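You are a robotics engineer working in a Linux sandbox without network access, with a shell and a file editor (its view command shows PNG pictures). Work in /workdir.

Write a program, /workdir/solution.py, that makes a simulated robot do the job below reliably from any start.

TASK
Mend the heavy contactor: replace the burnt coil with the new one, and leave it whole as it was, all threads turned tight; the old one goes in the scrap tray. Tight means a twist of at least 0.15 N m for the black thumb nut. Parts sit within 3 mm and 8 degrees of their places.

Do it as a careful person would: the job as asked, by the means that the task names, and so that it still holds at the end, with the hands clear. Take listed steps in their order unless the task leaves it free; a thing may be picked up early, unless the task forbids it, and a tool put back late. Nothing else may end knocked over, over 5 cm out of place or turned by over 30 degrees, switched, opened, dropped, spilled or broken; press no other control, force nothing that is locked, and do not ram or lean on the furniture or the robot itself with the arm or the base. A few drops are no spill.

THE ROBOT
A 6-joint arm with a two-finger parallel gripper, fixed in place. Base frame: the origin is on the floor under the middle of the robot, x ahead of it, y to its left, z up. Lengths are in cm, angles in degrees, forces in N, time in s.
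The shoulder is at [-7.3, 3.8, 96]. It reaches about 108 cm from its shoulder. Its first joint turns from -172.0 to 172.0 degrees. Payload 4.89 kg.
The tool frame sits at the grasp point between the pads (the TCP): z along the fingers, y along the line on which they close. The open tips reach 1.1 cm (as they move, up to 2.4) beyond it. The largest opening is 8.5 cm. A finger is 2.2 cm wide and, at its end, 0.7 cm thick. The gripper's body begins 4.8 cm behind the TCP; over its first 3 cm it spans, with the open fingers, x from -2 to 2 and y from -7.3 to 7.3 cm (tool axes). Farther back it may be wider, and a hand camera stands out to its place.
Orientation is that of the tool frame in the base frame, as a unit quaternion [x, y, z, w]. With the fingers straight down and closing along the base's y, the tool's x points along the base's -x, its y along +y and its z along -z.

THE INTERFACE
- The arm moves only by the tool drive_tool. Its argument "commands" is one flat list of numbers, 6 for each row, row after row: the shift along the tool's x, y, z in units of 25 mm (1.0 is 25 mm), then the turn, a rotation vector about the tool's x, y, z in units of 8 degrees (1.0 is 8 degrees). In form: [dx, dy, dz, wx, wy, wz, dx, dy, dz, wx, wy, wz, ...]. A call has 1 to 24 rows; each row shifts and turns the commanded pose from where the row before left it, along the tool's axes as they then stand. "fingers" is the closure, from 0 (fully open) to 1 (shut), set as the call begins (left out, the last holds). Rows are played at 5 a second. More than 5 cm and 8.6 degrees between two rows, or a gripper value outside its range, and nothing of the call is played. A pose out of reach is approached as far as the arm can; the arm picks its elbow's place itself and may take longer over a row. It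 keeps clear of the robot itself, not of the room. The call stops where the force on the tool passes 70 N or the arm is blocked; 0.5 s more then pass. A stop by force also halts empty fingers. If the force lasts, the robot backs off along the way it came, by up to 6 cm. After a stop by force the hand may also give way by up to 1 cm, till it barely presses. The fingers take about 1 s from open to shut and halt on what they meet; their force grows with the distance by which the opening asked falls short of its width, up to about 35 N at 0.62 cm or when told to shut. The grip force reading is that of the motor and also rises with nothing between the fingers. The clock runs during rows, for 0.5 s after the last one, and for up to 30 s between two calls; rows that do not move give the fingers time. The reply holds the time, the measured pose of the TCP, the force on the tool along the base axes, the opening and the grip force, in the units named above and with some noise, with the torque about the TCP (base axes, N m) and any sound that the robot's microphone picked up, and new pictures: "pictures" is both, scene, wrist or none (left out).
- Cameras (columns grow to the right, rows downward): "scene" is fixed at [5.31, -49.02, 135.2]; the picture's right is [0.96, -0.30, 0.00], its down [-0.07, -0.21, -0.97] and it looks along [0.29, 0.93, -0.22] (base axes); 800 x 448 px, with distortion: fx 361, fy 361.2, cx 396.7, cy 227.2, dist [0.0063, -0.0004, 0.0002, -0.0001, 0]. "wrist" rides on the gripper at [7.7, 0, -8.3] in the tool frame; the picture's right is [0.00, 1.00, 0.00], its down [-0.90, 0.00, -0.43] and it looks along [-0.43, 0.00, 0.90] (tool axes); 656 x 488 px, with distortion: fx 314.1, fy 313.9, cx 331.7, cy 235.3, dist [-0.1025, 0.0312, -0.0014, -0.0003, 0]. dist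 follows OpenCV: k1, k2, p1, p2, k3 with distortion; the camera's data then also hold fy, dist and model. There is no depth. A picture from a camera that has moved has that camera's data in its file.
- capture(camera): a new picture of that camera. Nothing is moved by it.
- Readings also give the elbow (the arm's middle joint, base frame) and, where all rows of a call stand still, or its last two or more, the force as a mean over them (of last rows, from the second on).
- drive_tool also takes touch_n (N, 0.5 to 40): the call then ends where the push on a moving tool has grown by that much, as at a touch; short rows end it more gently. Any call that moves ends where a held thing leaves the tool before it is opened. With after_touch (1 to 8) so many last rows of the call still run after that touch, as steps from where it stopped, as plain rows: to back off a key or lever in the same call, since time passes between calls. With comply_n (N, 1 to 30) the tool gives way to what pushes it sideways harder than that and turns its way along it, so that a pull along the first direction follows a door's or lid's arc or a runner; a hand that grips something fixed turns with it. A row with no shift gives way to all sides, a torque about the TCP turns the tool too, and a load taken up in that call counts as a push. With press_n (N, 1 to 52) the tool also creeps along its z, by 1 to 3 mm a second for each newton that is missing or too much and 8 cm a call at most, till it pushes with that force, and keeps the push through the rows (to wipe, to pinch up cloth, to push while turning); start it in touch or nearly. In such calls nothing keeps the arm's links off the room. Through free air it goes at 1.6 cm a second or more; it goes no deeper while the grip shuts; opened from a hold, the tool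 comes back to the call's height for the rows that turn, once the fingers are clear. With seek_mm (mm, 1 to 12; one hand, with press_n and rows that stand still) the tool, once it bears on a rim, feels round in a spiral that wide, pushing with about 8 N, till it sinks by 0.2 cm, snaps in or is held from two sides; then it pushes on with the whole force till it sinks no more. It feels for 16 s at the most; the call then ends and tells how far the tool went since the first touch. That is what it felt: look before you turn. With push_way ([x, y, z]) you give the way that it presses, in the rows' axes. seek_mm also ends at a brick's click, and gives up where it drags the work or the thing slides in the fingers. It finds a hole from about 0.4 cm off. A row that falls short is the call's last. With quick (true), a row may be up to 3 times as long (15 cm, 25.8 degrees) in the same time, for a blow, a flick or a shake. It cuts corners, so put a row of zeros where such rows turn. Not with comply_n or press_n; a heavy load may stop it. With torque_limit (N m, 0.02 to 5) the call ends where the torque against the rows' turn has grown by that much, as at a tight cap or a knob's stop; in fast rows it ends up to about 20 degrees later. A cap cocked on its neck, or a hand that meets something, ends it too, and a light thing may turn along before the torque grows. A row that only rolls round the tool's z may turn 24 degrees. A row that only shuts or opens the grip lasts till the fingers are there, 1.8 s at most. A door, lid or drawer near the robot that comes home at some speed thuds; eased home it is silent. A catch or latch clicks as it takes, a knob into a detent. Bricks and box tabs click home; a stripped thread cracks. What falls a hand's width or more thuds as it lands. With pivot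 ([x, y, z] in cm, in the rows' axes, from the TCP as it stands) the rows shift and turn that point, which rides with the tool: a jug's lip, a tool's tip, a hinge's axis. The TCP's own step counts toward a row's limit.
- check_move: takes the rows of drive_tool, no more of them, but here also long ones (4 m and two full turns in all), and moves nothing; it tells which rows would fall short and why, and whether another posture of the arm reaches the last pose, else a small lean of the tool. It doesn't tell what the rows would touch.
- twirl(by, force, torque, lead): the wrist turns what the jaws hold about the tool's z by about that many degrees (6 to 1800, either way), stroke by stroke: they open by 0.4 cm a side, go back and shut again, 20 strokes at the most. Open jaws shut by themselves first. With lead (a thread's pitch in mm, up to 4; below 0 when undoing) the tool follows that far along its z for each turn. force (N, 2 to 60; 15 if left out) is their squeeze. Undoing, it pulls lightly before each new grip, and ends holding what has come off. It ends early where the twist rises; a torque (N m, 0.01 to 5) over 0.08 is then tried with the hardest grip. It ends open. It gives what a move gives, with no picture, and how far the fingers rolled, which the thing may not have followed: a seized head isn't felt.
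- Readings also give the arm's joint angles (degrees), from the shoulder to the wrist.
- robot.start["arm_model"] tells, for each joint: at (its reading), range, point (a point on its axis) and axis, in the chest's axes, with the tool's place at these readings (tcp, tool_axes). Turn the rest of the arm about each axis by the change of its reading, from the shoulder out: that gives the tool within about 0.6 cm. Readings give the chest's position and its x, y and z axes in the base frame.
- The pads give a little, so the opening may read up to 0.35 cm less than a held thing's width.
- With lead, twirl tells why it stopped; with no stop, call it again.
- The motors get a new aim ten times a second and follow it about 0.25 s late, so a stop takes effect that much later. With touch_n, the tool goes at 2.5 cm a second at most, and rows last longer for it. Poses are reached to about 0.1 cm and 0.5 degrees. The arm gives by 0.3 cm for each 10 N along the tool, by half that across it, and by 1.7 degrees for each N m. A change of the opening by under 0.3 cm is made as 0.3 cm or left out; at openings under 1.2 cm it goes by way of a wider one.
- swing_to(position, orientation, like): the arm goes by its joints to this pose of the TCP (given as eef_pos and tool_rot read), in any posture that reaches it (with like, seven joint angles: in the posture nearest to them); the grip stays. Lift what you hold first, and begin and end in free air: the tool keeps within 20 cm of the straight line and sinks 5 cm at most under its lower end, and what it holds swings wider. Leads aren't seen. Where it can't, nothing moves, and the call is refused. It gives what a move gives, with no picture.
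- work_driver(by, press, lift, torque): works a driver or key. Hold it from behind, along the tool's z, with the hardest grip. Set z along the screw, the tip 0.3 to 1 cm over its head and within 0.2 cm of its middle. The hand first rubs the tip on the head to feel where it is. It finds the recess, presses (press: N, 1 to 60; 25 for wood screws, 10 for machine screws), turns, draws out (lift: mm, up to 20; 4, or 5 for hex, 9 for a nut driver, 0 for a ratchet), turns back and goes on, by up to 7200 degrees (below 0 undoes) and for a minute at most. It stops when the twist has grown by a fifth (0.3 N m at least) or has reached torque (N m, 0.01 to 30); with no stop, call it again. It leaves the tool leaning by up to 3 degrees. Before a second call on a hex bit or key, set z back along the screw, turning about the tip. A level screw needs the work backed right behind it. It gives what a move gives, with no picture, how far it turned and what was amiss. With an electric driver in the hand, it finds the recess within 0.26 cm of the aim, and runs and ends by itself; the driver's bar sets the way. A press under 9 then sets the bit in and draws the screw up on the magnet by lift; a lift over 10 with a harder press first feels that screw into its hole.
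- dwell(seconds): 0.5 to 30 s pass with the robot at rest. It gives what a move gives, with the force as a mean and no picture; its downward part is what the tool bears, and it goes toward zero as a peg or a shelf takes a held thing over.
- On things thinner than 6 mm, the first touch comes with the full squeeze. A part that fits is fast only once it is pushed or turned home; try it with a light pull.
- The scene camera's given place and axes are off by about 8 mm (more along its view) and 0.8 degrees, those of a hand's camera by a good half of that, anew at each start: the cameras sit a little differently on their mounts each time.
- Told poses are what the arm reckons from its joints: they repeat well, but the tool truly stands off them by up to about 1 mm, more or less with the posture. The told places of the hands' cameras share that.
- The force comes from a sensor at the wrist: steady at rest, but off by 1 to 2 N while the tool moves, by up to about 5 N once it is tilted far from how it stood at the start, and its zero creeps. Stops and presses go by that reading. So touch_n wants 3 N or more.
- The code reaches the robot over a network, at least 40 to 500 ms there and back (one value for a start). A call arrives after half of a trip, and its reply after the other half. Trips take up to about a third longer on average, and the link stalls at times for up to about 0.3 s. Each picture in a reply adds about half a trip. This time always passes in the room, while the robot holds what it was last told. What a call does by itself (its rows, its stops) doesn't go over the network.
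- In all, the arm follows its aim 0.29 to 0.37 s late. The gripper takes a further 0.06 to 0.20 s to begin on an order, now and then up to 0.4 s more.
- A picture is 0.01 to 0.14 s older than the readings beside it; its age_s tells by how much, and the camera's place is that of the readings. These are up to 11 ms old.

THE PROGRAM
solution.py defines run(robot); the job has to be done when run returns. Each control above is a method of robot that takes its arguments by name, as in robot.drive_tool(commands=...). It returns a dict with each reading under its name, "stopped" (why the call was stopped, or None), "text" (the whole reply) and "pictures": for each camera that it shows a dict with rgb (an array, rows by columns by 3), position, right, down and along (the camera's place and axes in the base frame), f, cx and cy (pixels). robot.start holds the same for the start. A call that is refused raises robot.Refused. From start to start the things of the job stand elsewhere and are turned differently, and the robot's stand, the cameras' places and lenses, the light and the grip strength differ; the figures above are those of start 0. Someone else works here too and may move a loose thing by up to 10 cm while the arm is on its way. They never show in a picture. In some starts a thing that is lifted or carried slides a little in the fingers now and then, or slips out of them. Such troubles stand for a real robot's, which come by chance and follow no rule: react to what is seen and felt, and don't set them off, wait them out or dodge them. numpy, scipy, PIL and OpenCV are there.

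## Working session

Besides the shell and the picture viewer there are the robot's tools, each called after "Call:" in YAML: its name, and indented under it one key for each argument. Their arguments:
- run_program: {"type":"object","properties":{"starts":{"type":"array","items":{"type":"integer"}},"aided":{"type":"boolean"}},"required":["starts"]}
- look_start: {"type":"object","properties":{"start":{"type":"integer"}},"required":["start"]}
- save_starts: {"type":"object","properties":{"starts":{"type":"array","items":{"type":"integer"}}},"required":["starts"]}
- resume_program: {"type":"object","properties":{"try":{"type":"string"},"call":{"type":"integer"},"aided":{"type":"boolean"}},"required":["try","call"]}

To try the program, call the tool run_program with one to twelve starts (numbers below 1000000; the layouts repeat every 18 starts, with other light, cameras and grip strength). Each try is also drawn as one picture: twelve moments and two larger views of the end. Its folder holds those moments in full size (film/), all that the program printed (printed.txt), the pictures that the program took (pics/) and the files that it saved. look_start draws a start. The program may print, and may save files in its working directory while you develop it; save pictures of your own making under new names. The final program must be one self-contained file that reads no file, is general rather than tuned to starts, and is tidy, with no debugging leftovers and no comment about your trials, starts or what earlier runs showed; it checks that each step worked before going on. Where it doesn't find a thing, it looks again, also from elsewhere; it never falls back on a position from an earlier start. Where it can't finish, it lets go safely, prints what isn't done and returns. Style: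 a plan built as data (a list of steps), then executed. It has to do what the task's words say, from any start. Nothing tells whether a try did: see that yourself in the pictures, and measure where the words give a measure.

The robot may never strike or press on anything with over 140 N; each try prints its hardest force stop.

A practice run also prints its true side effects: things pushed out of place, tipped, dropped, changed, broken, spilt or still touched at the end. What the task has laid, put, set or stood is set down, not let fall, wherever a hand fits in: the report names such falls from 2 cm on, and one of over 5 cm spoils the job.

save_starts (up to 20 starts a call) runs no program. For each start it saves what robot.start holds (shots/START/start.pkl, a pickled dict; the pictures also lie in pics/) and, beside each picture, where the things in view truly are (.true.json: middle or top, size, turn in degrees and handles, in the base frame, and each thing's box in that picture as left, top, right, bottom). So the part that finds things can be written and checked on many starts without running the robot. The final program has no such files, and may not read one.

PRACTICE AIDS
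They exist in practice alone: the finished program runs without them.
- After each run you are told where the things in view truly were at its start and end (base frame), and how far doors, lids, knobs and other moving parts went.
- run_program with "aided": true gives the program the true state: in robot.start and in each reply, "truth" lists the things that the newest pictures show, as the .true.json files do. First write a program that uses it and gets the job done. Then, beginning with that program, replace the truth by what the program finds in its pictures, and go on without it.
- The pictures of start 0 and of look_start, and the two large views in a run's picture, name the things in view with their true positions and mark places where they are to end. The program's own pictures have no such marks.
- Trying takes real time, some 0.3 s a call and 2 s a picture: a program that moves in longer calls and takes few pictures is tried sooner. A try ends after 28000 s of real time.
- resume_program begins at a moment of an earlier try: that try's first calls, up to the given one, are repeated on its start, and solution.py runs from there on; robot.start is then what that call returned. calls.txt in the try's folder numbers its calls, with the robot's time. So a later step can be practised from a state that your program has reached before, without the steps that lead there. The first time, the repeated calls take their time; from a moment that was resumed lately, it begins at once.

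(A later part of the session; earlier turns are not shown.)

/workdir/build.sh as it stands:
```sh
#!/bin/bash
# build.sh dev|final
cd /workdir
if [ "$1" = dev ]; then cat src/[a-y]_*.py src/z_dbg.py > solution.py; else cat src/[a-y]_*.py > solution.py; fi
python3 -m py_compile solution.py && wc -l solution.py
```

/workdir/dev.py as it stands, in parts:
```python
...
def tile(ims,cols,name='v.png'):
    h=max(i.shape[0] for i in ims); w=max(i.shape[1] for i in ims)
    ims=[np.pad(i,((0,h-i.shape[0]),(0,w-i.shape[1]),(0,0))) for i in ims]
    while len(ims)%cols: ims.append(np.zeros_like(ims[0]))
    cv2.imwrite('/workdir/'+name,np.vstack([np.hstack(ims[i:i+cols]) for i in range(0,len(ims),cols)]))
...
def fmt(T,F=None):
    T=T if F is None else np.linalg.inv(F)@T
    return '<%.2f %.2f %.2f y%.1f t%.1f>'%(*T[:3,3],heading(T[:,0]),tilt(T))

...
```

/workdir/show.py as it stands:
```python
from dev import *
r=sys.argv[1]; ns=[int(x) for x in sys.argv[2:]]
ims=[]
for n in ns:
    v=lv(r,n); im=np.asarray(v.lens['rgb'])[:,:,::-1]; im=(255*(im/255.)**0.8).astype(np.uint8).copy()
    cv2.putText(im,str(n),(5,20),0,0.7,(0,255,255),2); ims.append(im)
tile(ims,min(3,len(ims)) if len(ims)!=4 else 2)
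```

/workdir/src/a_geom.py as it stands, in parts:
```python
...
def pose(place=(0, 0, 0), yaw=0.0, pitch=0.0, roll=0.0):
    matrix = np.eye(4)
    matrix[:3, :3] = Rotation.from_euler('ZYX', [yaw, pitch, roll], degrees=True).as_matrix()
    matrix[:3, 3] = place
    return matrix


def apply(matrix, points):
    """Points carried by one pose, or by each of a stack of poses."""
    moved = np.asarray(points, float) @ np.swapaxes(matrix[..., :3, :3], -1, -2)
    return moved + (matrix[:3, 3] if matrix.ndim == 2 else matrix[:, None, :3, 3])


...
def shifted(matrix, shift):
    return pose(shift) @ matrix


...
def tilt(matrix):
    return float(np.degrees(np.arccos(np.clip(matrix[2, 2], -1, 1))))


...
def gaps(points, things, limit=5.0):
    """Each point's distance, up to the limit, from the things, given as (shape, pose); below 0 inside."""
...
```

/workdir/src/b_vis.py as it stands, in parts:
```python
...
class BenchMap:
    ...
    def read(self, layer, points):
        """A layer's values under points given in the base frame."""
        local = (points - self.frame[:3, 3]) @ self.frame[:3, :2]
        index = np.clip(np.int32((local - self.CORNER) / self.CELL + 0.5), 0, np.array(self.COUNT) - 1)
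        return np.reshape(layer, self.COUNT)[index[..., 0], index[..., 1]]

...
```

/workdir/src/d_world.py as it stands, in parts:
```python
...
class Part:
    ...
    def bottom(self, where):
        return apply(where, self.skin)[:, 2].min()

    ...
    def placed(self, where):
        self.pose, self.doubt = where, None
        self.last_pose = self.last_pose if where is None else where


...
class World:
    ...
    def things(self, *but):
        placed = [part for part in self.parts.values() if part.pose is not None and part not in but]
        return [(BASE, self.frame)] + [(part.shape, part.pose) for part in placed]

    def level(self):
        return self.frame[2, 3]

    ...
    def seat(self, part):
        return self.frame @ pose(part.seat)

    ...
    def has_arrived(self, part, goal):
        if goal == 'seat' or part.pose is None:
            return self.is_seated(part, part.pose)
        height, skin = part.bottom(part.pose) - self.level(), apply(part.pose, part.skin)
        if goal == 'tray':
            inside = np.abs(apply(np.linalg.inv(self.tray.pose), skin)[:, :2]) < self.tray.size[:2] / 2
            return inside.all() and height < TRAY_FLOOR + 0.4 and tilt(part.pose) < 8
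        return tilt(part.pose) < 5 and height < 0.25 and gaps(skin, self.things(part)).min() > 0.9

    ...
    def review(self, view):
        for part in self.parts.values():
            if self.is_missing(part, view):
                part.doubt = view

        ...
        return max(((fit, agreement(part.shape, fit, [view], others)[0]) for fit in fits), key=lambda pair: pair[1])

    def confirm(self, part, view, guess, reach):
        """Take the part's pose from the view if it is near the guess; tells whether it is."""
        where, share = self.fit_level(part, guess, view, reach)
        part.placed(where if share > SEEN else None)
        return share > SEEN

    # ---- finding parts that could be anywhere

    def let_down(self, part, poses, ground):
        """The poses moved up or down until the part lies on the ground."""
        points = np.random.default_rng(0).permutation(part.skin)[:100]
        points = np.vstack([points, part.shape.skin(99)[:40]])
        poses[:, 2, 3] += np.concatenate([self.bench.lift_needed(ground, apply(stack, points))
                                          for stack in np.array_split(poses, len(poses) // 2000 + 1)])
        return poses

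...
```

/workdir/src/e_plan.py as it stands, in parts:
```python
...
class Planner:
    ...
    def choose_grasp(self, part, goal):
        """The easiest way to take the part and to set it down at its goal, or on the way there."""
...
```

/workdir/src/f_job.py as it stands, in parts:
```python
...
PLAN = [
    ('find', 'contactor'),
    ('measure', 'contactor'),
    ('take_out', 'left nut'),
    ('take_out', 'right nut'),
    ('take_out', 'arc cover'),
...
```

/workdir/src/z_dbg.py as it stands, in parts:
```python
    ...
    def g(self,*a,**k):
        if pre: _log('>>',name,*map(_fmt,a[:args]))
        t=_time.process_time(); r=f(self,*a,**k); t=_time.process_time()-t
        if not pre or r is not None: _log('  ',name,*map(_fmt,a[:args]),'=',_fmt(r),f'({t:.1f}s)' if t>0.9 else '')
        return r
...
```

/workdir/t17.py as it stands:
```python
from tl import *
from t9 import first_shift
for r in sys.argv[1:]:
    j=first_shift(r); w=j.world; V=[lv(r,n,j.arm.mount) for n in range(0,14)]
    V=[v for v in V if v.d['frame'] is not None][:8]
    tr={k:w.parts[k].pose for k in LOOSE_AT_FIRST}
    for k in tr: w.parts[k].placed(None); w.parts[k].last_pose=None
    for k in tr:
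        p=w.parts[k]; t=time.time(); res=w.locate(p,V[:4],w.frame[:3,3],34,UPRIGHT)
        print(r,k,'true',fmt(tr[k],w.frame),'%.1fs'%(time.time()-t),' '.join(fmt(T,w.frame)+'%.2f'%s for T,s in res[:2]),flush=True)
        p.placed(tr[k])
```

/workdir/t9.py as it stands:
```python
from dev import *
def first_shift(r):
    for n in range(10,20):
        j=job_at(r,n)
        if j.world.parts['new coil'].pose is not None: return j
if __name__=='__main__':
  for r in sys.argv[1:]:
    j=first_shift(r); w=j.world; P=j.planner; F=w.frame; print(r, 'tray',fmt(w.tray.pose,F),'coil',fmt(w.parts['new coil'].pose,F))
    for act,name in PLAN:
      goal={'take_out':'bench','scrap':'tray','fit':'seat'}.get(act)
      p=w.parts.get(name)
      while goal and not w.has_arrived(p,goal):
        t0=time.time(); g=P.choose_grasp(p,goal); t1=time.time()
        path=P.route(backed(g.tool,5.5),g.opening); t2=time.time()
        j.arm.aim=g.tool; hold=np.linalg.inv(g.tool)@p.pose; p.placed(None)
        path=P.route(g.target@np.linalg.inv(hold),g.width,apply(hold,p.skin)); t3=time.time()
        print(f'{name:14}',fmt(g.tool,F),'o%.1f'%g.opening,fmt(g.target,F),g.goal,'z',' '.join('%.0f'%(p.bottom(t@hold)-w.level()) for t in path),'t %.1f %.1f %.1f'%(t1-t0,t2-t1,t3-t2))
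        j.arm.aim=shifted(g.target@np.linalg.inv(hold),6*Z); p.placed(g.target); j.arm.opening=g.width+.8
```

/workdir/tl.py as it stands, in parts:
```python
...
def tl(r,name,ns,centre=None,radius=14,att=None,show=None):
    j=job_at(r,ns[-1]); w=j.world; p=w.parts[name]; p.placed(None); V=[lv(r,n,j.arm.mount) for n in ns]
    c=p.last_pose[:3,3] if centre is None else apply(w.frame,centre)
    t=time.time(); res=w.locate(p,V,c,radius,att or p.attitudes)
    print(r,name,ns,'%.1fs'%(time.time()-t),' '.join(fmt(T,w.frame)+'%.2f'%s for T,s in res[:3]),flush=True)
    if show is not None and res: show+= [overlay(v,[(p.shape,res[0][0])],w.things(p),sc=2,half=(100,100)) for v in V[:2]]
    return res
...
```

View /workdir/v.png

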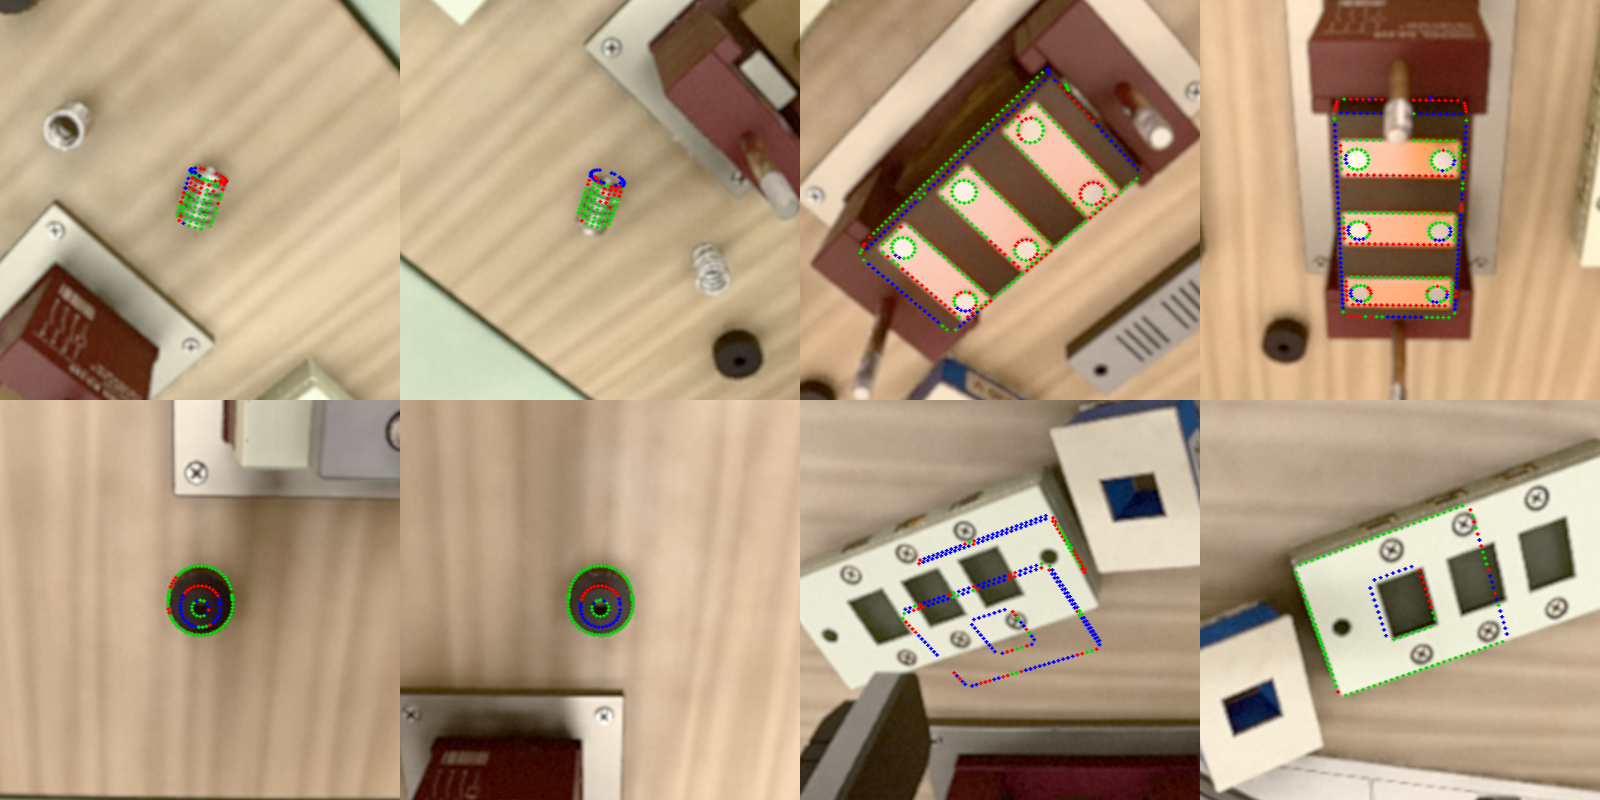

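```bash
cd /workdir && cat > t26.py <<'E'
from tl import *
S=[]
tl('013_start205','new coil',(71,72),(2.9,17.6,0),3,show=S)
tl('013_start211','burnt coil',(36,37));tl('013_start211','burnt coil',(38,39),(9,-8.7,0),3);tl('013_start211','burnt coil',(45,46),(9,-8.7,0),3)
tl('013_start211','right spring',(53,54),(17.7,-5.7,0),3); tl('013_start211','right spring',(75,76),(17.7,-5.7,0),3)
E
timeout 550 python3 t26.py; python3 show.py 013_start206 41 42; ls runs/013_start206 | grep -v pkl;  cat runs/013_start206/printed.txt
```

```text
013_start205 new coil (71, 72) 4.7s <2.89 17.63 3.46 y105.4 t160.7>0.89 <2.89 17.63 3.41 y105.5 t163.7>0.88 <3.79 17.88 0.81 y105.4 t19.4>0.74
013_start211 burnt coil (36, 37) 9.5s <9.38 -8.68 3.35 y53.7 t161.5>0.82 <9.20 -8.71 1.80 y54.1 t0.0>0.58 <9.14 -8.83 2.06 y53.7 t2.2>0.51
013_start211 burnt coil (38, 39) 4.6s <8.61 -8.15 0.75 y-126.2 t19.7>0.90 <9.37 -8.70 3.39 y53.8 t160.3>0.90 <8.61 -8.15 0.75 y53.8 t19.7>0.90
013_start211 burnt coil (45, 46) 4.3s <9.37 -8.70 3.40 y53.8 t160.3>0.88 <9.37 -8.70 3.40 y-126.2 t160.2>0.88 <8.59 -8.15 0.76 y-126.2 t19.8>0.87
013_start211 right spring (53, 54) 3.7s 
013_start211 right spring (75, 76) 3.7s 
calls.txt
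film
film.png
log.txt
pics
printed.txt
solution.py
Stopped at "scrap burnt coil": the part is nowhere to be seen.
Not done: scrap burnt coil; fit new coil; fit right spring; fit left spring; fit magnet carrier; fit terminal head; fit arc cover; fit right nut; tighten right nut; fit left nut; tighten left nut; check contactor
```

View /workdir/v.png

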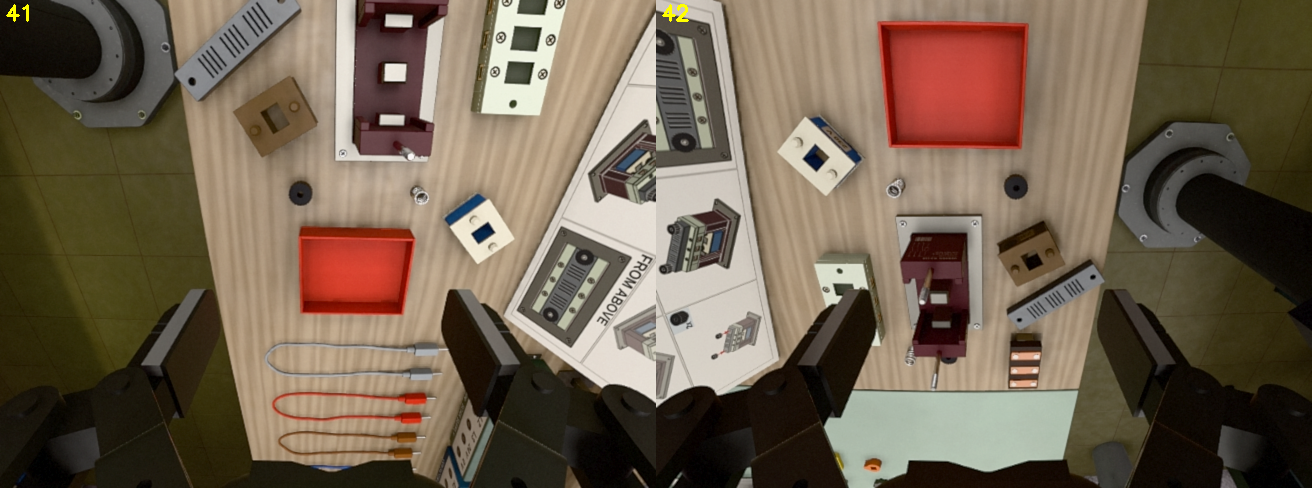

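```bash
cd /workdir && python3 - <<'E'
import re
s=open('src/d_world.py').read()
a,b=s.split("    # ---- finding parts that could be anywhere\n")
b=b.replace("self.things(part)","self.around(part)")
b='''
    def around(self, part):
        """The other things, as far as their places are not in doubt."""
        return self.things(part, *[other for other in self.parts.values() if other.doubt is not None])
'''+b
open('src/d_world.py','w').write(a+"    # ---- finding parts that could be anywhere\n"+b)
s=open('tl.py').read()
s=s.replace("    c=p.last_pose","    for v in V: w.review(v)\n    print('doubts',[k for k,q in w.parts.items() if q.doubt is not None],end=' ')\n    c=p.last_pose")
open('tl.py','w').write(s)
E
cat > t26.py <<'E'
from tl import *
S=[]
tl('013_start206','burnt coil',(41,42),show=S)
tl('013_start206','burnt coil',(43,44,45,46),(0,0,0),24)
tl('013_start206','arc cover',(41,42),show=S)
tile(S,4)
E
timeout 550 python3 t26.py;  timeout 500 python3 t17.py 013_start204 013_start205 013_start206 013_start207 013_start208 013_start209 013_start210 013_start211 012_start200 012_start201 012_start202 012_start203
```

```text
doubts ['arc cover'] 013_start206 burnt coil (41, 42) 9.4s <3.65 -9.75 0.00 y119.1 t0.0>1.05 <3.65 -9.75 0.00 y-60.9 t0.0>1.05 <3.65 -9.75 0.00 y-60.9 t0.0>1.05
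doubts ['arc cover'] 013_start206 burnt coil (43, 44, 45, 46) 26.8s <3.64 -9.75 0.00 y119.0 t0.0>1.06 <3.64 -9.75 0.00 y-61.0 t0.0>1.06 <3.64 -9.75 0.00 y-61.0 t0.0>1.06
doubts [] 013_start206 arc cover (41, 42) 8.4s <-2.52 -13.07 0.00 y127.0 t0.0>1.05 <-2.52 -13.07 0.00 y-53.0 t0.0>1.05 <-2.54 -13.09 -0.05 y-53.0 t0.8>0.96
013_start204 scrap tray true <18.01 -6.50 0.00 y180.0 t0.0> 11.5s <18.01 -6.50 0.00 y-180.0 t0.0>1.00 <17.99 -6.51 0.05 y180.0 t0.3>0.91
013_start204 new coil true <1.70 9.72 0.00 y117.9 t0.0> 9.7s <1.70 9.72 0.00 y117.9 t0.0>1.00 <1.70 9.71 0.00 y118.0 t0.0>1.00
013_start205 scrap tray true <18.01 -6.50 0.00 y180.0 t0.0> 11.1s <18.00 -6.47 0.00 y-179.9 t0.0>0.88 <18.00 -6.47 0.00 y-179.9 t0.0>0.88
013_start205 new coil true <9.05 9.95 0.00 y142.6 t0.0> 9.3s <9.05 9.96 0.00 y142.4 t0.0>0.93 <9.05 9.96 0.00 y142.4 t0.0>0.93
013_start206 scrap tray true <20.10 -2.28 0.00 y-91.1 t0.0> 9.7s <20.11 -2.29 0.00 y-91.1 t0.0>0.93 <20.11 -2.29 0.00 y-91.1 t0.0>0.93
013_start206 new coil true <14.44 10.68 0.00 y-138.7 t0.0> 8.9s <14.47 10.67 0.00 y-138.8 t0.0>0.94 <14.47 10.67 0.00 y-138.8 t0.0>0.94
013_start207 scrap tray true <17.99 -6.50 0.00 y180.0 t0.0> 9.8s <17.96 -6.49 0.00 y-179.9 t0.0>0.84 <17.96 -6.50 0.00 y-179.9 t0.0>0.84
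013_start207 new coil true <3.08 11.16 0.00 y-152.9 t0.0> 8.8s <3.07 11.15 0.00 y-153.1 t0.0>0.86 <3.07 11.15 0.00 y-153.1 t0.0>0.86
013_start208 scrap tray true <19.68 2.31 0.00 y-91.4 t0.0> 9.8s <19.71 2.31 0.00 y-91.4 t0.0>0.86 <19.71 2.30 0.00 y-91.4 t0.0>0.86
013_start208 new coil true <-14.25 9.85 0.00 y-156.1 t0.0> 8.8s <-14.21 9.87 0.00 y-156.1 t0.0>0.95 <-14.21 9.87 0.00 y-156.1 t0.0>0.95
013_start209 scrap tray true <12.80 10.03 0.00 y26.1 t0.0> 10.1s <12.81 10.02 0.00 y26.1 t0.0>0.94 <12.81 10.02 0.00 y26.1 t0.0>0.93
013_start209 new coil true <-3.12 -10.04 0.00 y124.5 t0.0> 10.4s <-3.14 -9.99 0.00 y124.2 t0.0>0.91 <-3.14 -9.99 0.00 y124.2 t0.0>0.91
013_start210 scrap tray true <18.00 -6.47 0.00 y-179.9 t0.0> 12.2s <18.02 -6.47 0.00 y-179.9 t0.0>0.96 <18.03 -6.46 -0.01 y-179.9 t0.4>0.88
013_start210 new coil true <26.23 10.48 0.00 y150.0 t0.0> 9.9s <26.30 10.50 0.00 y150.1 t0.0>0.98 <26.30 10.50 0.00 y149.9 t0.0>0.97
013_start211 scrap tray true <15.88 -2.40 0.00 y44.7 t0.0> 12.8s <15.88 -2.38 0.00 y-135.3 t0.0>0.89 <15.88 -2.38 0.00 y44.7 t0.0>0.89
013_start211 new coil true <9.54 12.65 0.00 y76.7 t0.0> 11.5s <9.56 12.65 0.00 y76.7 t0.0>0.83 <9.57 12.77 0.04 y77.3 t2.5>0.79
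012_start200 scrap tray true <18.01 -6.49 0.00 y180.0 t0.0> 12.3s <17.99 -6.47 0.00 y180.0 t0.0>0.81 <18.03 -6.49 -0.06 y180.0 t0.7>0.73
012_start200 new coil true <10.89 8.89 0.00 y-80.1 t0.0> 11.1s <10.94 8.91 0.00 y-80.1 t0.0>0.82 <10.94 8.91 0.00 y99.9 t0.0>0.82
012_start201 scrap tray true <18.02 -6.45 0.00 y180.0 t0.0> 12.2s <17.95 -6.52 0.00 y-179.9 t0.0>0.87 <17.95 -6.52 0.00 y-179.9 t0.0>0.87
012_start201 new coil true <8.81 10.44 0.00 y-110.9 t0.0> 10.3s <8.80 10.43 0.00 y69.3 t0.0>0.89 <8.80 10.43 0.00 y69.3 t0.0>0.89
012_start202 scrap tray true <18.00 -6.47 0.00 y179.9 t0.0> 11.9s <18.02 -6.48 0.00 y-180.0 t0.0>0.95 <18.03 -6.48 -0.00 y-180.0 t0.2>0.87
012_start202 new coil true <10.10 11.81 0.00 y167.0 t0.0> 10.6s <10.14 11.84 0.00 y166.7 t0.0>0.89 <10.14 11.84 0.00 y166.7 t0.0>0.89
012_start203 scrap tray true <17.98 -6.50 0.00 y-180.0 t0.0> 11.4s <18.00 -6.49 0.00 y-180.0 t0.0>0.99 <17.99 -6.48 0.02 y-180.0 t0.2>0.91
012_start203 new coil true <13.68 5.92 0.00 y116.2 t0.0> 10.4s <13.70 5.91 0.00 y116.3 t0.0>0.95 <13.70 5.91 0.00 y116.3 t0.0>0.95
```

```bash
cd /workdir && cat > t27.py <<'E'
from t9 import *
def sim(j,p,goal,limit=6,out=None):
    w,P=j.world,j.planner; n=0
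    while not w.has_arrived(p,goal):
        if n>=limit: return -2
        try: g=P.choose_grasp(p,goal)
        except Unfinished: return -1-0*n
        n+=1
        j.arm.aim=g.tool; hold=np.linalg.inv(g.tool)@p.pose; p.last_pose=p.pose
        rel=g.target@np.linalg.inv(hold)
        if out is not None: out.append('%.0f>%.0f:t%.0f'%(180-tilt(g.tool),180-tilt(rel),tilt(g.target)))
        j.arm.aim=shifted(rel,6*Z); p.placed(g.target); j.arm.opening=g.width+.8
    return n
if __name__=='__main__':
  rng=np.random.default_rng(int(sys.argv[1]))
  for r in sys.argv[2:]:
    j=first_shift(r); w=j.world; F=w.frame
    for act,name in PLAN:
        if act=='fit': break
        goal={'take_out':'bench','scrap':'tray'}.get(act)
        if goal: sim(j,w.parts[name],goal)
    for act,name in PLAN:
        if act!='fit': continue
        p=w.parts[name]; home=p.pose
        for k in range(3):
            while True:
                pitch,roll=p.attitudes[rng.integers(len(p.attitudes))]
                T=F@pose([rng.uniform(-18,24),rng.uniform(-16,15),0],rng.uniform(0,360),pitch,roll); T=shifted(T,(w.level()-p.bottom(T))*Z)
                sk=apply(T,p.skin)
                if gaps(sk,w.things(p)).min()>0.05 and w.bench.read(w.bench.to_rim,sk).min()>0: break
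            p.placed(T); o=[]; t=time.time(); n=sim(j,p,'seat',out=o)
            print(r[4:],name,fmt(T,F),(pitch,roll),'gap %.1f'%gaps(sk,w.things(p)).min(),'n',n,*o,'%.1fs'%(time.time()-t),flush=True)
        p.placed(w.seat(p))
E
(timeout 560 python3 t27.py 1 013_start204 013_start205 013_start206 013_start207 012_start200 > o1.txt 2>&1 &  timeout 560 python3 t27.py 2 013_start208 013_start209 013_start210 013_start211 012_start201 > o2.txt 2>&1; wait); cat o1.txt o2.txt | wc -l; cat o1.txt o2.txt | grep -oE ' n -?[0-9]' | sort | uniq -c; cat o1.txt o2.txt | grep -E ' n (-|[4-9])|Error' | cut -c1-170; cat o1.txt o2.txt | awk '{print $NF}' | sort -n | tail -3
```

```text
240
      8  n -1
     43  n 1
     79  n 2
    106  n 3
      4  n 4
start204 new coil <-15.38 3.88 3.46 y-53.1 t163.0> (0, 163) gap 0.6 n 4 16>1:t180 48>42:t90 48>42:t0 0>0:t0 13.2s
start204 magnet carrier <-15.37 9.59 0.78 y59.2 t55.0> (0, 55) gap 0.8 n -1 3.3s
start206 magnet carrier <12.11 -6.08 0.78 y-110.3 t55.0> (0, 55) gap 1.2 n -1 3.0s
start207 magnet carrier <17.10 12.93 1.98 y160.5 t90.0> (0, 90) gap 4.6 n 4 40>50:t90 0>0:t90 40>50:t0 0>0:t0 3.8s
start207 right nut <-8.05 8.83 1.41 y-128.7 t180.0> (0, 180) gap 3.1 n 4 24>66:t90 0>0:t90 24>66:t0 0>0:t0 11.1s
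start200 magnet carrier <-8.97 5.58 0.00 y46.9 t0.0> (0, 0) gap 0.3 n -1 0.8s
start200 arc cover <-9.81 -6.20 1.46 y-5.7 t90.0> (0, -90) gap 0.5 n -1 1.8s
start208 magnet carrier <-5.56 12.74 2.80 y-77.6 t180.0> (0, 180) gap 3.9 n 4 0>0:t180 24>66:t90 48>42:t0 0>0:t0 4.2s
start208 arc cover <-17.87 12.11 1.46 y-118.5 t90.0> (0, -90) gap 5.0 n -1 1.2s
start210 left nut <11.18 -8.50 1.10 y-148.5 t90.0> (0, 90) gap 0.2 n -1 3.6s
start211 right spring <6.97 -10.20 0.67 y161.5 t90.0> (0, 90) gap 0.4 n -1 2.0s
start211 left spring <21.77 -6.56 0.67 y178.2 t90.0> (0, 90) gap 0.1 n -1 1.4s
11.4s
13.2s
17.4s
```

```bash
cd /workdir && timeout 500 python3 t9.py 011_start100 011_start101 011_start104 011_start108 011_start109 011_start110 011_start111 > o1.txt 2>&1; grep -cE 'bench|seat|tray' o1.txt; grep -E 'Error|Unfinished' o1.txt; awk '/^011/{print} /^[a-z]/{c[$1 $2]++} END{for(k in c) print k,c[k]}' o1.txt; grep -vE 't180.0> o' o1.txt | grep -v '^011' | cut -c1-150 | head -20; mv cfg.json cfg_drop.json; ./build.sh dev
```

```text
120
011_start100 tray <19.69 2.29 0.00 y-91.4 t0.0> coil <-14.19 9.87 0.00 y-156.1 t0.0>
011_start101 tray <12.83 10.01 0.00 y26.1 t0.0> coil <-3.14 -10.03 0.00 y124.4 t0.0>
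011_start104 tray <2.01 12.02 0.00 y177.4 t0.0> coil <20.23 1.86 0.00 y-131.4 t0.0>
011_start108 tray <18.05 -6.43 0.00 y-180.0 t0.0> coil <-3.73 -13.80 0.00 y177.0 t0.0>
011_start109 tray <18.00 -6.47 0.00 y-180.0 t0.0> coil <2.10 13.05 0.00 y166.2 t0.0>
011_start110 tray <18.01 -6.46 0.00 y-180.0 t0.0> coil <10.90 8.90 0.00 y99.9 t0.0>
011_start111 tray <18.04 -6.50 0.00 y-180.0 t0.0> coil <8.85 10.44 0.00 y69.2 t0.0>
magnetcarrier 14
rightnut 14
leftnut 14
arccover 14
rightspring 14
leftspring 14
burntcoil 7
newcoil 8
terminalhead 14
new coil       <2.07 12.93 2.31 y-103.8 t172.0> o7.4 <1.00 9.00 0.00 y180.0 t0.0> bench z 4 4 4 t 1.4 0.1 0.0
1669 solution.py
```

Call:
run_program:
  starts: [300,301,302,303,304,305,306,307,308,309,310,311]

```text
start 300: the program ran to its end; ended at 1178 s after 178 calls; force stops 0; side effects: none; picture: runs/015_start300/film.png
truly, at the start (base frame, cm): new coil middle [64.8, 40.4, 75.7], turned -75.0 degrees; terminal head middle [38.9, 51.6, 82.2], turned -45.0 degrees; arc cover middle [38.9, 51.6, 84.1], turned -45.0 degrees; black thumb nut middle [35.3, 55.2, 85.5], turned -45.0 degrees; black thumb nut middle [42.5, 48.0, 85.5], turned -45.0 degrees; burnt coil middle [38.9, 51.6, 77.5], turned -45.0 degrees; scrap tray top [47.0, 34.3, 74.4], turned 135.0 degrees; grey lead middle [60.5, 23.5, 74.3]; red lead middle [67.7, 16.3, 74.3]; grey plug middle [71.2, 30.9, 74.6], turned -45.0 degrees; scrap tray middle [47.0, 34.3, 75.3], turned -45.0 degrees; grey plug middle [67.8, 34.3, 74.6], turned -45.0 degrees; red plug middle [75.0, 27.1, 74.6], turned -45.0 degrees; brown lead middle [74.9, 9.1, 74.3]; red plug middle [78.4, 23.7, 74.6], turned -45.0 degrees
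truly, at the end (base frame, cm): new coil middle [38.9, 51.7, 77.5], turned -45.0 degrees; terminal head middle [39.0, 51.6, 82.2], turned -45.0 degrees; arc cover middle [38.9, 51.6, 84.1], turned -45.0 degrees; black thumb nut middle [35.3, 55.2, 85.5], turned -49.0 degrees; black thumb nut middle [42.5, 48.0, 85.5], turned -51.0 degrees; burnt coil middle [47.0, 34.3, 76.1], turned -45.0 degrees; scrap tray top [47.0, 34.3, 74.4], turned 135.0 degrees; scrap tray middle [47.0, 34.3, 75.3], turned -45.0 degrees; contactor leaflet middle [68.1, 66.0, 87.3], turned -49.0 degrees; switch cam middle [21.1, 91.8, 74.6], turned -45.0 degrees
The coil is replaced and the contactor is whole and tight again.

start 301: the program ran to its end; ended at 1437 s after 240 calls; force stops 0; side effects: none; picture: runs/015_start301/film.png
truly, at the start (base frame, cm): new coil middle [47.5, 67.9, 75.7], turned 32.0 degrees; terminal head middle [31.8, 65.8, 82.2], turned -45.0 degrees; arc cover middle [31.8, 65.8, 84.1], turned -45.0 degrees; black thumb nut middle [28.2, 69.4, 85.5], turned -45.0 degrees; black thumb nut middle [35.4, 62.2, 85.5], turned -45.0 degrees; burnt coil middle [31.8, 65.8, 77.5], turned -45.0 degrees; scrap tray top [41.4, 52.8, 74.4], turned 180.0 degrees; scrap tray middle [41.4, 52.8, 75.3], turned 0.0 degrees
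truly, at the end (base frame, cm): new coil middle [31.8, 65.8, 77.5], turned -45.0 degrees; terminal head middle [31.9, 65.8, 82.2], turned -45.0 degrees; arc cover middle [31.9, 65.7, 84.1], turned -45.0 degrees; black thumb nut middle [28.2, 69.4, 85.5], turned -45.0 degrees; black thumb nut middle [35.4, 62.2, 85.5], turned -49.0 degrees; burnt coil middle [41.5, 52.8, 76.1], turned -45.0 degrees; scrap tray top [41.4, 52.8, 74.4], turned 180.0 degrees; scrap tray middle [41.4, 52.8, 75.3], turned 0.0 degrees; contactor leaflet middle [57.8, 87.1, 87.3], turned -48.0 degrees; switch cam middle [14.0, 105.9, 74.6], turned -45.0 degrees
The coil is replaced and the contactor is whole and tight again.

start 302: the program ran to its end; ended at 50 s after 16 calls; force stops 0; side effects: none; picture: runs/015_start302/film.png
truly, at the start (base frame, cm): new coil middle [75.8, 38.6, 75.7], turned 4.0 degrees; terminal head middle [60.1, 51.6, 82.2], turned -45.0 degrees; arc cover middle [60.1, 51.6, 84.1], turned -45.0 degrees; black thumb nut middle [56.5, 55.2, 85.5], turned -45.0 degrees; black thumb nut middle [63.7, 48.0, 85.5], turned -45.0 degrees; burnt coil middle [60.1, 51.6, 77.5], turned -45.0 degrees
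truly, at the end (base frame, cm): new coil middle [75.8, 38.6, 75.7], turned 4.0 degrees; terminal head middle [60.1, 51.6, 82.2], turned -45.0 degrees; arc cover middle [60.1, 51.6, 84.1], turned -45.0 degrees; black thumb nut middle [56.5, 55.2, 85.5], turned -45.0 degrees; black thumb nut middle [63.7, 48.0, 85.5], turned -45.0 degrees; burnt coil middle [60.1, 51.6, 77.5], turned -45.0 degrees; scrap tray top [70.0, 58.7, 74.4], turned -48.0 degrees; scrap tray middle [70.0, 58.7, 75.3], turned 132.0 degrees; contactor leaflet middle [85.8, 71.3, 87.3], turned -37.0 degrees; grey plug middle [89.0, 34.3, 74.6], turned -45.0 degrees; grey lead middle [81.7, 23.5, 74.3]; grey plug middle [92.4, 30.9, 74.6], turned -45.0 degrees
Stopped at "measure contactor": the cover is not where it was seen.
Not done: measure contactor; take_out left nut; take_out right nut; take_out arc cover; take_out terminal head; take_out magnet carrier; take_out left spring; take_out right spring; scrap burnt coil; fit new coil; fit right spring; fit left spring; fit magnet carrier; fit terminal head; fit arc cover; fit right nut; tighten right nut; fit left nut; tighten left nut; check contactor

start 303: the program ran to its end; ended at 1222 s after 197 calls; force stops 0; side effects: none; picture: runs/015_start303/film.png
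truly, at the start (base frame, cm): new coil middle [69.4, -48.4, 75.7], turned -138.0 degrees; terminal head middle [64.0, -31.0, 82.2], turned -90.0 degrees; arc cover middle [64.0, -31.0, 84.1], turned -90.0 degrees; black thumb nut middle [64.0, -25.9, 85.5], turned -90.0 degrees; black thumb nut middle [64.0, -36.1, 85.5], turned -90.0 degrees; burnt coil middle [64.0, -31.0, 77.5], turned -90.0 degrees; scrap tray top [57.5, -49.0, 74.4], turned 90.0 degrees; switch cam middle [79.8, 10.0, 74.6], turned -90.0 degrees; detent star middle [79.5, 17.5, 74.4], turned -90.0 degrees
truly, at the end (base frame, cm): new coil middle [64.1, -31.0, 77.5], turned -90.0 degrees; terminal head middle [64.0, -31.1, 82.2], turned -90.0 degrees; arc cover middle [64.0, -31.0, 84.1], turned -90.0 degrees; black thumb nut middle [64.0, -25.9, 85.5], turned 101.0 degrees; black thumb nut middle [64.0, -36.1, 85.5], turned 87.0 degrees; burnt coil middle [57.5, -49.0, 76.1], turned -90.0 degrees; scrap tray top [57.5, -49.0, 74.4], turned 90.0 degrees; contactor leaflet middle [89.7, -37.9, 87.3], turned -82.0 degrees; scrap tray middle [57.5, -49.0, 75.3], turned -90.0 degrees; switch cam middle [79.8, 10.0, 74.6], turned -90.0 degrees
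The coil is replaced and the contactor is whole and tight again.

start 304: the program ran to its end; ended at 1161 s after 185 calls; force stops 0; side effects: none; picture: runs/015_start304/film.png
truly, at the start (base frame, cm): new coil middle [78.2, 12.7, 75.7], turned 90.0 degrees; terminal head middle [67.2, 9.2, 82.2], turned -45.0 degrees; arc cover middle [67.2, 9.2, 84.1], turned -45.0 degrees; black thumb nut middle [63.6, 12.8, 85.5], turned -45.0 degrees; black thumb nut middle [70.8, 5.6, 85.5], turned -45.0 degrees; burnt coil middle [67.2, 9.2, 77.5], turned -45.0 degrees; scrap tray top [75.3, -8.1, 74.4], turned 135.0 degrees; scrap tray middle [75.3, -8.1, 75.3], turned -45.0 degrees
truly, at the end (base frame, cm): new coil middle [67.2, 9.3, 77.5], turned 135.0 degrees; terminal head middle [67.2, 9.3, 82.2], turned -45.0 degrees; arc cover middle [67.3, 9.2, 84.1], turned -45.0 degrees; black thumb nut middle [63.6, 12.8, 85.5], turned -45.0 degrees; black thumb nut middle [70.8, 5.6, 85.5], turned -50.0 degrees; burnt coil middle [75.3, -8.0, 76.1], turned -45.0 degrees; scrap tray top [75.3, -8.1, 74.4], turned 135.0 degrees; scrap tray middle [75.3, -8.1, 75.3], turned -45.0 degrees; contactor leaflet middle [90.8, 26.7, 87.3], turned -39.0 degrees; switch cam middle [49.4, 49.4, 74.6], turned -45.0 degrees
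The coil is replaced and the contactor is whole and tight again.

start 305: the program ran to its end; ended at 1220 s after 244 calls; force stops 0; side effects: none; picture: runs/015_start305/film.png
truly, at the start (base frame, cm): new coil middle [80.2, -5.8, 75.7], turned -129.0 degrees; terminal head middle [69.0, 14.0, 82.2], turned -90.0 degrees; arc cover middle [69.0, 14.0, 84.1], turned -90.0 degrees; black thumb nut middle [69.0, 19.1, 85.5], turned -90.0 degrees; black thumb nut middle [69.0, 8.9, 85.5], turned -90.0 degrees; burnt coil middle [69.0, 14.0, 77.5], turned -90.0 degrees; scrap tray top [62.5, -4.0, 74.4], turned 90.0 degrees
truly, at the end (base frame, cm): new coil middle [69.0, 14.0, 77.5], turned -90.0 degrees; magnet carrier middle [69.0, 14.0, 80.8], turned -90.0 degrees; terminal head middle [80.0, 14.0, 75.2], turned -90.0 degrees; arc cover middle [58.0, 14.0, 74.7], turned -90.0 degrees; black thumb nut middle [77.0, 25.0, 74.7], turned -89.0 degrees; black thumb nut middle [77.9, 4.0, 74.7], turned -90.0 degrees; burnt coil middle [62.1, -3.0, 76.1], turned -84.0 degrees; scrap tray top [62.1, -2.9, 74.4], turned 96.0 degrees; scrap tray middle [62.1, -2.9, 75.3], turned -84.0 degrees; contactor leaflet middle [101.9, 9.5, 87.3], turned -74.0 degrees; grey plug middle [77.2, -18.7, 74.6], turned -90.0 degrees; grey lead middle [64.4, -21.1, 74.3]; grey plug middle [77.2, -23.5, 74.6], turned -90.0 degrees
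Stopped at "fit magnet carrier": the part would not get to its place.
Not done: fit magnet carrier; fit terminal head; fit arc cover; fit right nut; tighten right nut; fit left nut; tighten left nut; check contactor

start 306: the program ran to its end; ended at 1258 s after 176 calls; force stops 0; side effects: none; picture: runs/015_start306/film.png
truly, at the start (base frame, cm): new coil middle [54.8, 44.5, 75.7], turned 132.0 degrees; magnet carrier middle [67.2, 51.6, 80.8], turned -45.0 degrees; terminal head middle [67.2, 51.6, 82.2], turned -45.0 degrees; arc cover middle [67.2, 51.6, 84.1], turned -45.0 degrees; black thumb nut middle [63.6, 55.2, 85.5], turned -45.0 degrees; black thumb nut middle [70.8, 48.0, 85.5], turned -45.0 degrees; burnt coil middle [67.2, 51.6, 77.5], turned -45.0 degrees; scrap tray top [75.3, 34.3, 74.4], turned 135.0 degrees
truly, at the end (base frame, cm): new coil middle [67.2, 51.5, 77.5], turned 135.0 degrees; terminal head middle [67.1, 51.6, 82.2], turned -45.0 degrees; arc cover middle [67.1, 51.6, 84.1], turned -45.0 degrees; black thumb nut middle [63.6, 55.2, 85.5], turned -41.0 degrees; black thumb nut middle [70.8, 48.0, 85.5], turned -38.0 degrees; burnt coil middle [75.2, 34.3, 76.1], turned -45.0 degrees; scrap tray top [75.3, 34.3, 74.4], turned 135.0 degrees; scrap tray middle [75.3, 34.3, 75.3], turned -45.0 degrees; contactor leaflet middle [91.3, 70.3, 87.3], turned -40.0 degrees; switch cam middle [49.4, 91.8, 74.6], turned -45.0 degrees
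The coil is replaced and the contactor is whole and tight again.

start 307: the program ran to its end; ended at 1328 s after 206 calls; force stops 0; side effects: none; picture: runs/015_start307/film.png
truly, at the start (base frame, cm): new coil middle [80.5, -56.7, 75.7], turned 31.0 degrees; terminal head middle [72.8, -46.0, 82.2], turned -135.0 degrees; arc cover middle [72.8, -46.0, 84.1], turned -135.0 degrees; black thumb nut middle [76.4, -42.4, 85.5], turned -135.0 degrees; black thumb nut middle [69.2, -49.6, 85.5], turned -135.0 degrees; burnt coil middle [72.8, -46.0, 77.5], turned -135.0 degrees; scrap tray top [55.5, -54.1, 74.4], turned 45.0 degrees
truly, at the end (base frame, cm): new coil middle [72.9, -46.0, 77.5], turned 45.0 degrees; terminal head middle [72.8, -46.0, 82.2], turned -135.0 degrees; arc cover middle [72.8, -46.1, 84.1], turned -135.0 degrees; black thumb nut middle [76.4, -42.4, 85.5], turned 41.0 degrees; black thumb nut middle [69.2, -49.6, 85.5], turned 40.0 degrees; burnt coil middle [55.5, -54.2, 76.1], turned -135.0 degrees; scrap tray top [55.5, -54.1, 74.4], turned 45.0 degrees; scrap tray middle [55.5, -54.1, 75.3], turned -135.0 degrees; contactor leaflet middle [90.2, -73.5, 87.3], turned -128.0 degrees; switch cam middle [113.0, -28.2, 74.6], turned -135.0 degrees
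The coil is replaced and the contactor is whole and tight again.

start 308: the program ran to its end; ended at 1243 s after 181 calls; force stops 0; side effects: none; picture: runs/015_start308/film.png
truly, at the start (base frame, cm): new coil middle [82.9, 8.1, 75.7], turned -170.0 degrees; terminal head middle [74.0, 19.0, 82.2], turned -90.0 degrees; arc cover middle [74.0, 19.0, 84.1], turned -90.0 degrees; black thumb nut middle [74.0, 24.1, 85.5], turned -90.0 degrees; black thumb nut middle [74.0, 13.9, 85.5], turned -90.0 degrees; burnt coil middle [74.0, 19.0, 77.5], turned -90.0 degrees; scrap tray top [67.5, 1.0, 74.4], turned 90.0 degrees; scrap tray middle [67.5, 1.0, 75.3], turned -90.0 degrees; grey lead middle [69.4, -16.1, 74.3]; red lead middle [69.4, -26.3, 74.3]; grey plug middle [82.2, -13.7, 74.6], turned -90.0 degrees
truly, at the end (base frame, cm): new coil middle [74.1, 19.0, 77.5], turned -90.0 degrees; terminal head middle [74.1, 19.0, 82.2], turned -90.0 degrees; arc cover middle [74.0, 19.0, 84.1], turned -90.0 degrees; black thumb nut middle [74.0, 24.1, 85.5], turned -80.0 degrees; black thumb nut middle [74.0, 13.9, 85.5], turned -82.0 degrees; burnt coil middle [67.6, 1.0, 76.1], turned -90.0 degrees; scrap tray top [67.5, 1.0, 74.4], turned 90.0 degrees; scrap tray middle [67.5, 1.0, 75.3], turned -90.0 degrees; contactor leaflet middle [103.5, 13.3, 87.3], turned -79.0 degrees; switch cam middle [89.8, 60.0, 74.6], turned -90.0 degrees
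The coil is replaced and the contactor is whole and tight again.

start 309: the program ran to its end; ended at 1218 s after 203 calls; force stops 0; side effects: none; picture: runs/015_start309/film.png
truly, at the start (base frame, cm): new coil middle [87.9, 31.5, 75.7], turned 24.0 degrees; magnet carrier middle [74.2, 30.4, 80.8], turned -45.0 degrees; terminal head middle [74.2, 30.4, 82.2], turned -45.0 degrees; arc cover middle [74.2, 30.4, 84.1], turned -45.0 degrees; black thumb nut middle [70.6, 34.0, 85.5], turned -45.0 degrees; black thumb nut middle [77.9, 26.8, 85.5], turned -45.0 degrees; burnt coil middle [74.2, 30.4, 77.5], turned -45.0 degrees; scrap tray top [82.4, 13.1, 74.4], turned 135.0 degrees
truly, at the end (base frame, cm): new coil middle [74.2, 30.4, 77.5], turned -46.0 degrees; magnet carrier middle [74.2, 30.4, 80.8], turned -45.0 degrees; terminal head middle [74.2, 30.4, 82.2], turned -45.0 degrees; arc cover middle [74.2, 30.3, 84.1], turned -45.0 degrees; black thumb nut middle [70.6, 34.0, 85.5], turned 152.0 degrees; black thumb nut middle [77.9, 26.8, 85.5], turned -50.0 degrees; burnt coil middle [82.4, 13.1, 76.1], turned -45.0 degrees; scrap tray top [82.4, 13.1, 74.4], turned 135.0 degrees; scrap tray middle [82.4, 13.1, 75.3], turned -45.0 degrees; contactor leaflet middle [102.6, 42.7, 87.3], turned -53.0 degrees; switch cam middle [56.4, 70.6, 74.6], turned -45.0 degrees
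The coil is replaced and the contactor is whole and tight again.

start 310: the program ran to its end; ended at 1225 s after 184 calls; force stops 0; side effects: none; picture: runs/015_start310/film.png
truly, at the start (base frame, cm): new coil middle [82.7, 45.7, 75.7], turned 122.0 degrees; terminal head middle [67.2, 44.5, 82.2], turned -45.0 degrees; arc cover middle [67.2, 44.5, 84.1], turned -45.0 degrees; black thumb nut middle [63.6, 48.2, 85.5], turned -45.0 degrees; black thumb nut middle [70.8, 40.9, 85.5], turned -45.0 degrees; burnt coil middle [67.2, 44.5, 77.5], turned -45.0 degrees; scrap tray top [75.3, 27.2, 74.4], turned 135.0 degrees
truly, at the end (base frame, cm): new coil middle [67.2, 44.6, 77.5], turned 135.0 degrees; terminal head middle [67.2, 44.5, 82.2], turned -45.0 degrees; arc cover middle [67.2, 44.5, 84.1], turned -45.0 degrees; black thumb nut middle [63.6, 48.2, 85.5], turned 134.0 degrees; black thumb nut middle [70.8, 40.9, 85.5], turned 137.0 degrees; burnt coil middle [75.4, 27.2, 76.1], turned -45.0 degrees; scrap tray top [75.3, 27.2, 74.4], turned 135.0 degrees; scrap tray middle [75.3, 27.2, 75.3], turned -45.0 degrees; contactor leaflet middle [97.4, 59.5, 87.3], turned -51.0 degrees; switch cam middle [49.4, 84.7, 74.6], turned -45.0 degrees
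The coil is replaced and the contactor is whole and tight again.

start 311: the program ran to its end; ended at 1189 s after 179 calls; force stops 0; side effects: none; picture: runs/015_start311/film.png
truly, at the start (base frame, cm): new coil middle [81.0, 39.0, 75.7], turned -109.0 degrees; return spring middle [65.8, 46.0, 79.7], turned -45.0 degrees; return spring middle [68.6, 43.1, 79.7], turned -45.0 degrees; terminal head middle [67.2, 44.5, 82.2], turned -45.0 degrees; arc cover middle [67.2, 44.5, 84.1], turned -45.0 degrees; black thumb nut middle [63.6, 48.2, 85.5], turned -45.0 degrees; black thumb nut middle [70.8, 40.9, 85.5], turned -45.0 degrees; burnt coil middle [67.2, 44.5, 77.5], turned -45.0 degrees; scrap tray top [75.3, 27.2, 74.4], turned 135.0 degrees
truly, at the end (base frame, cm): new coil middle [67.2, 44.6, 77.5], turned -45.0 degrees; terminal head middle [67.2, 44.6, 82.2], turned -45.0 degrees; arc cover middle [67.2, 44.5, 84.1], turned -45.0 degrees; black thumb nut middle [63.6, 48.2, 85.5], turned 139.0 degrees; black thumb nut middle [70.8, 40.9, 85.5], turned 142.0 degrees; burnt coil middle [75.2, 27.3, 76.1], turned -45.0 degrees; scrap tray top [75.3, 27.2, 74.4], turned 135.0 degrees; scrap tray middle [75.3, 27.2, 75.3], turned -45.0 degrees; contactor leaflet middle [91.0, 59.1, 87.3], turned -57.0 degrees; switch cam middle [49.4, 84.7, 74.6], turned -45.0 degrees
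The coil is replaced and the contactor is whole and tight again.
```

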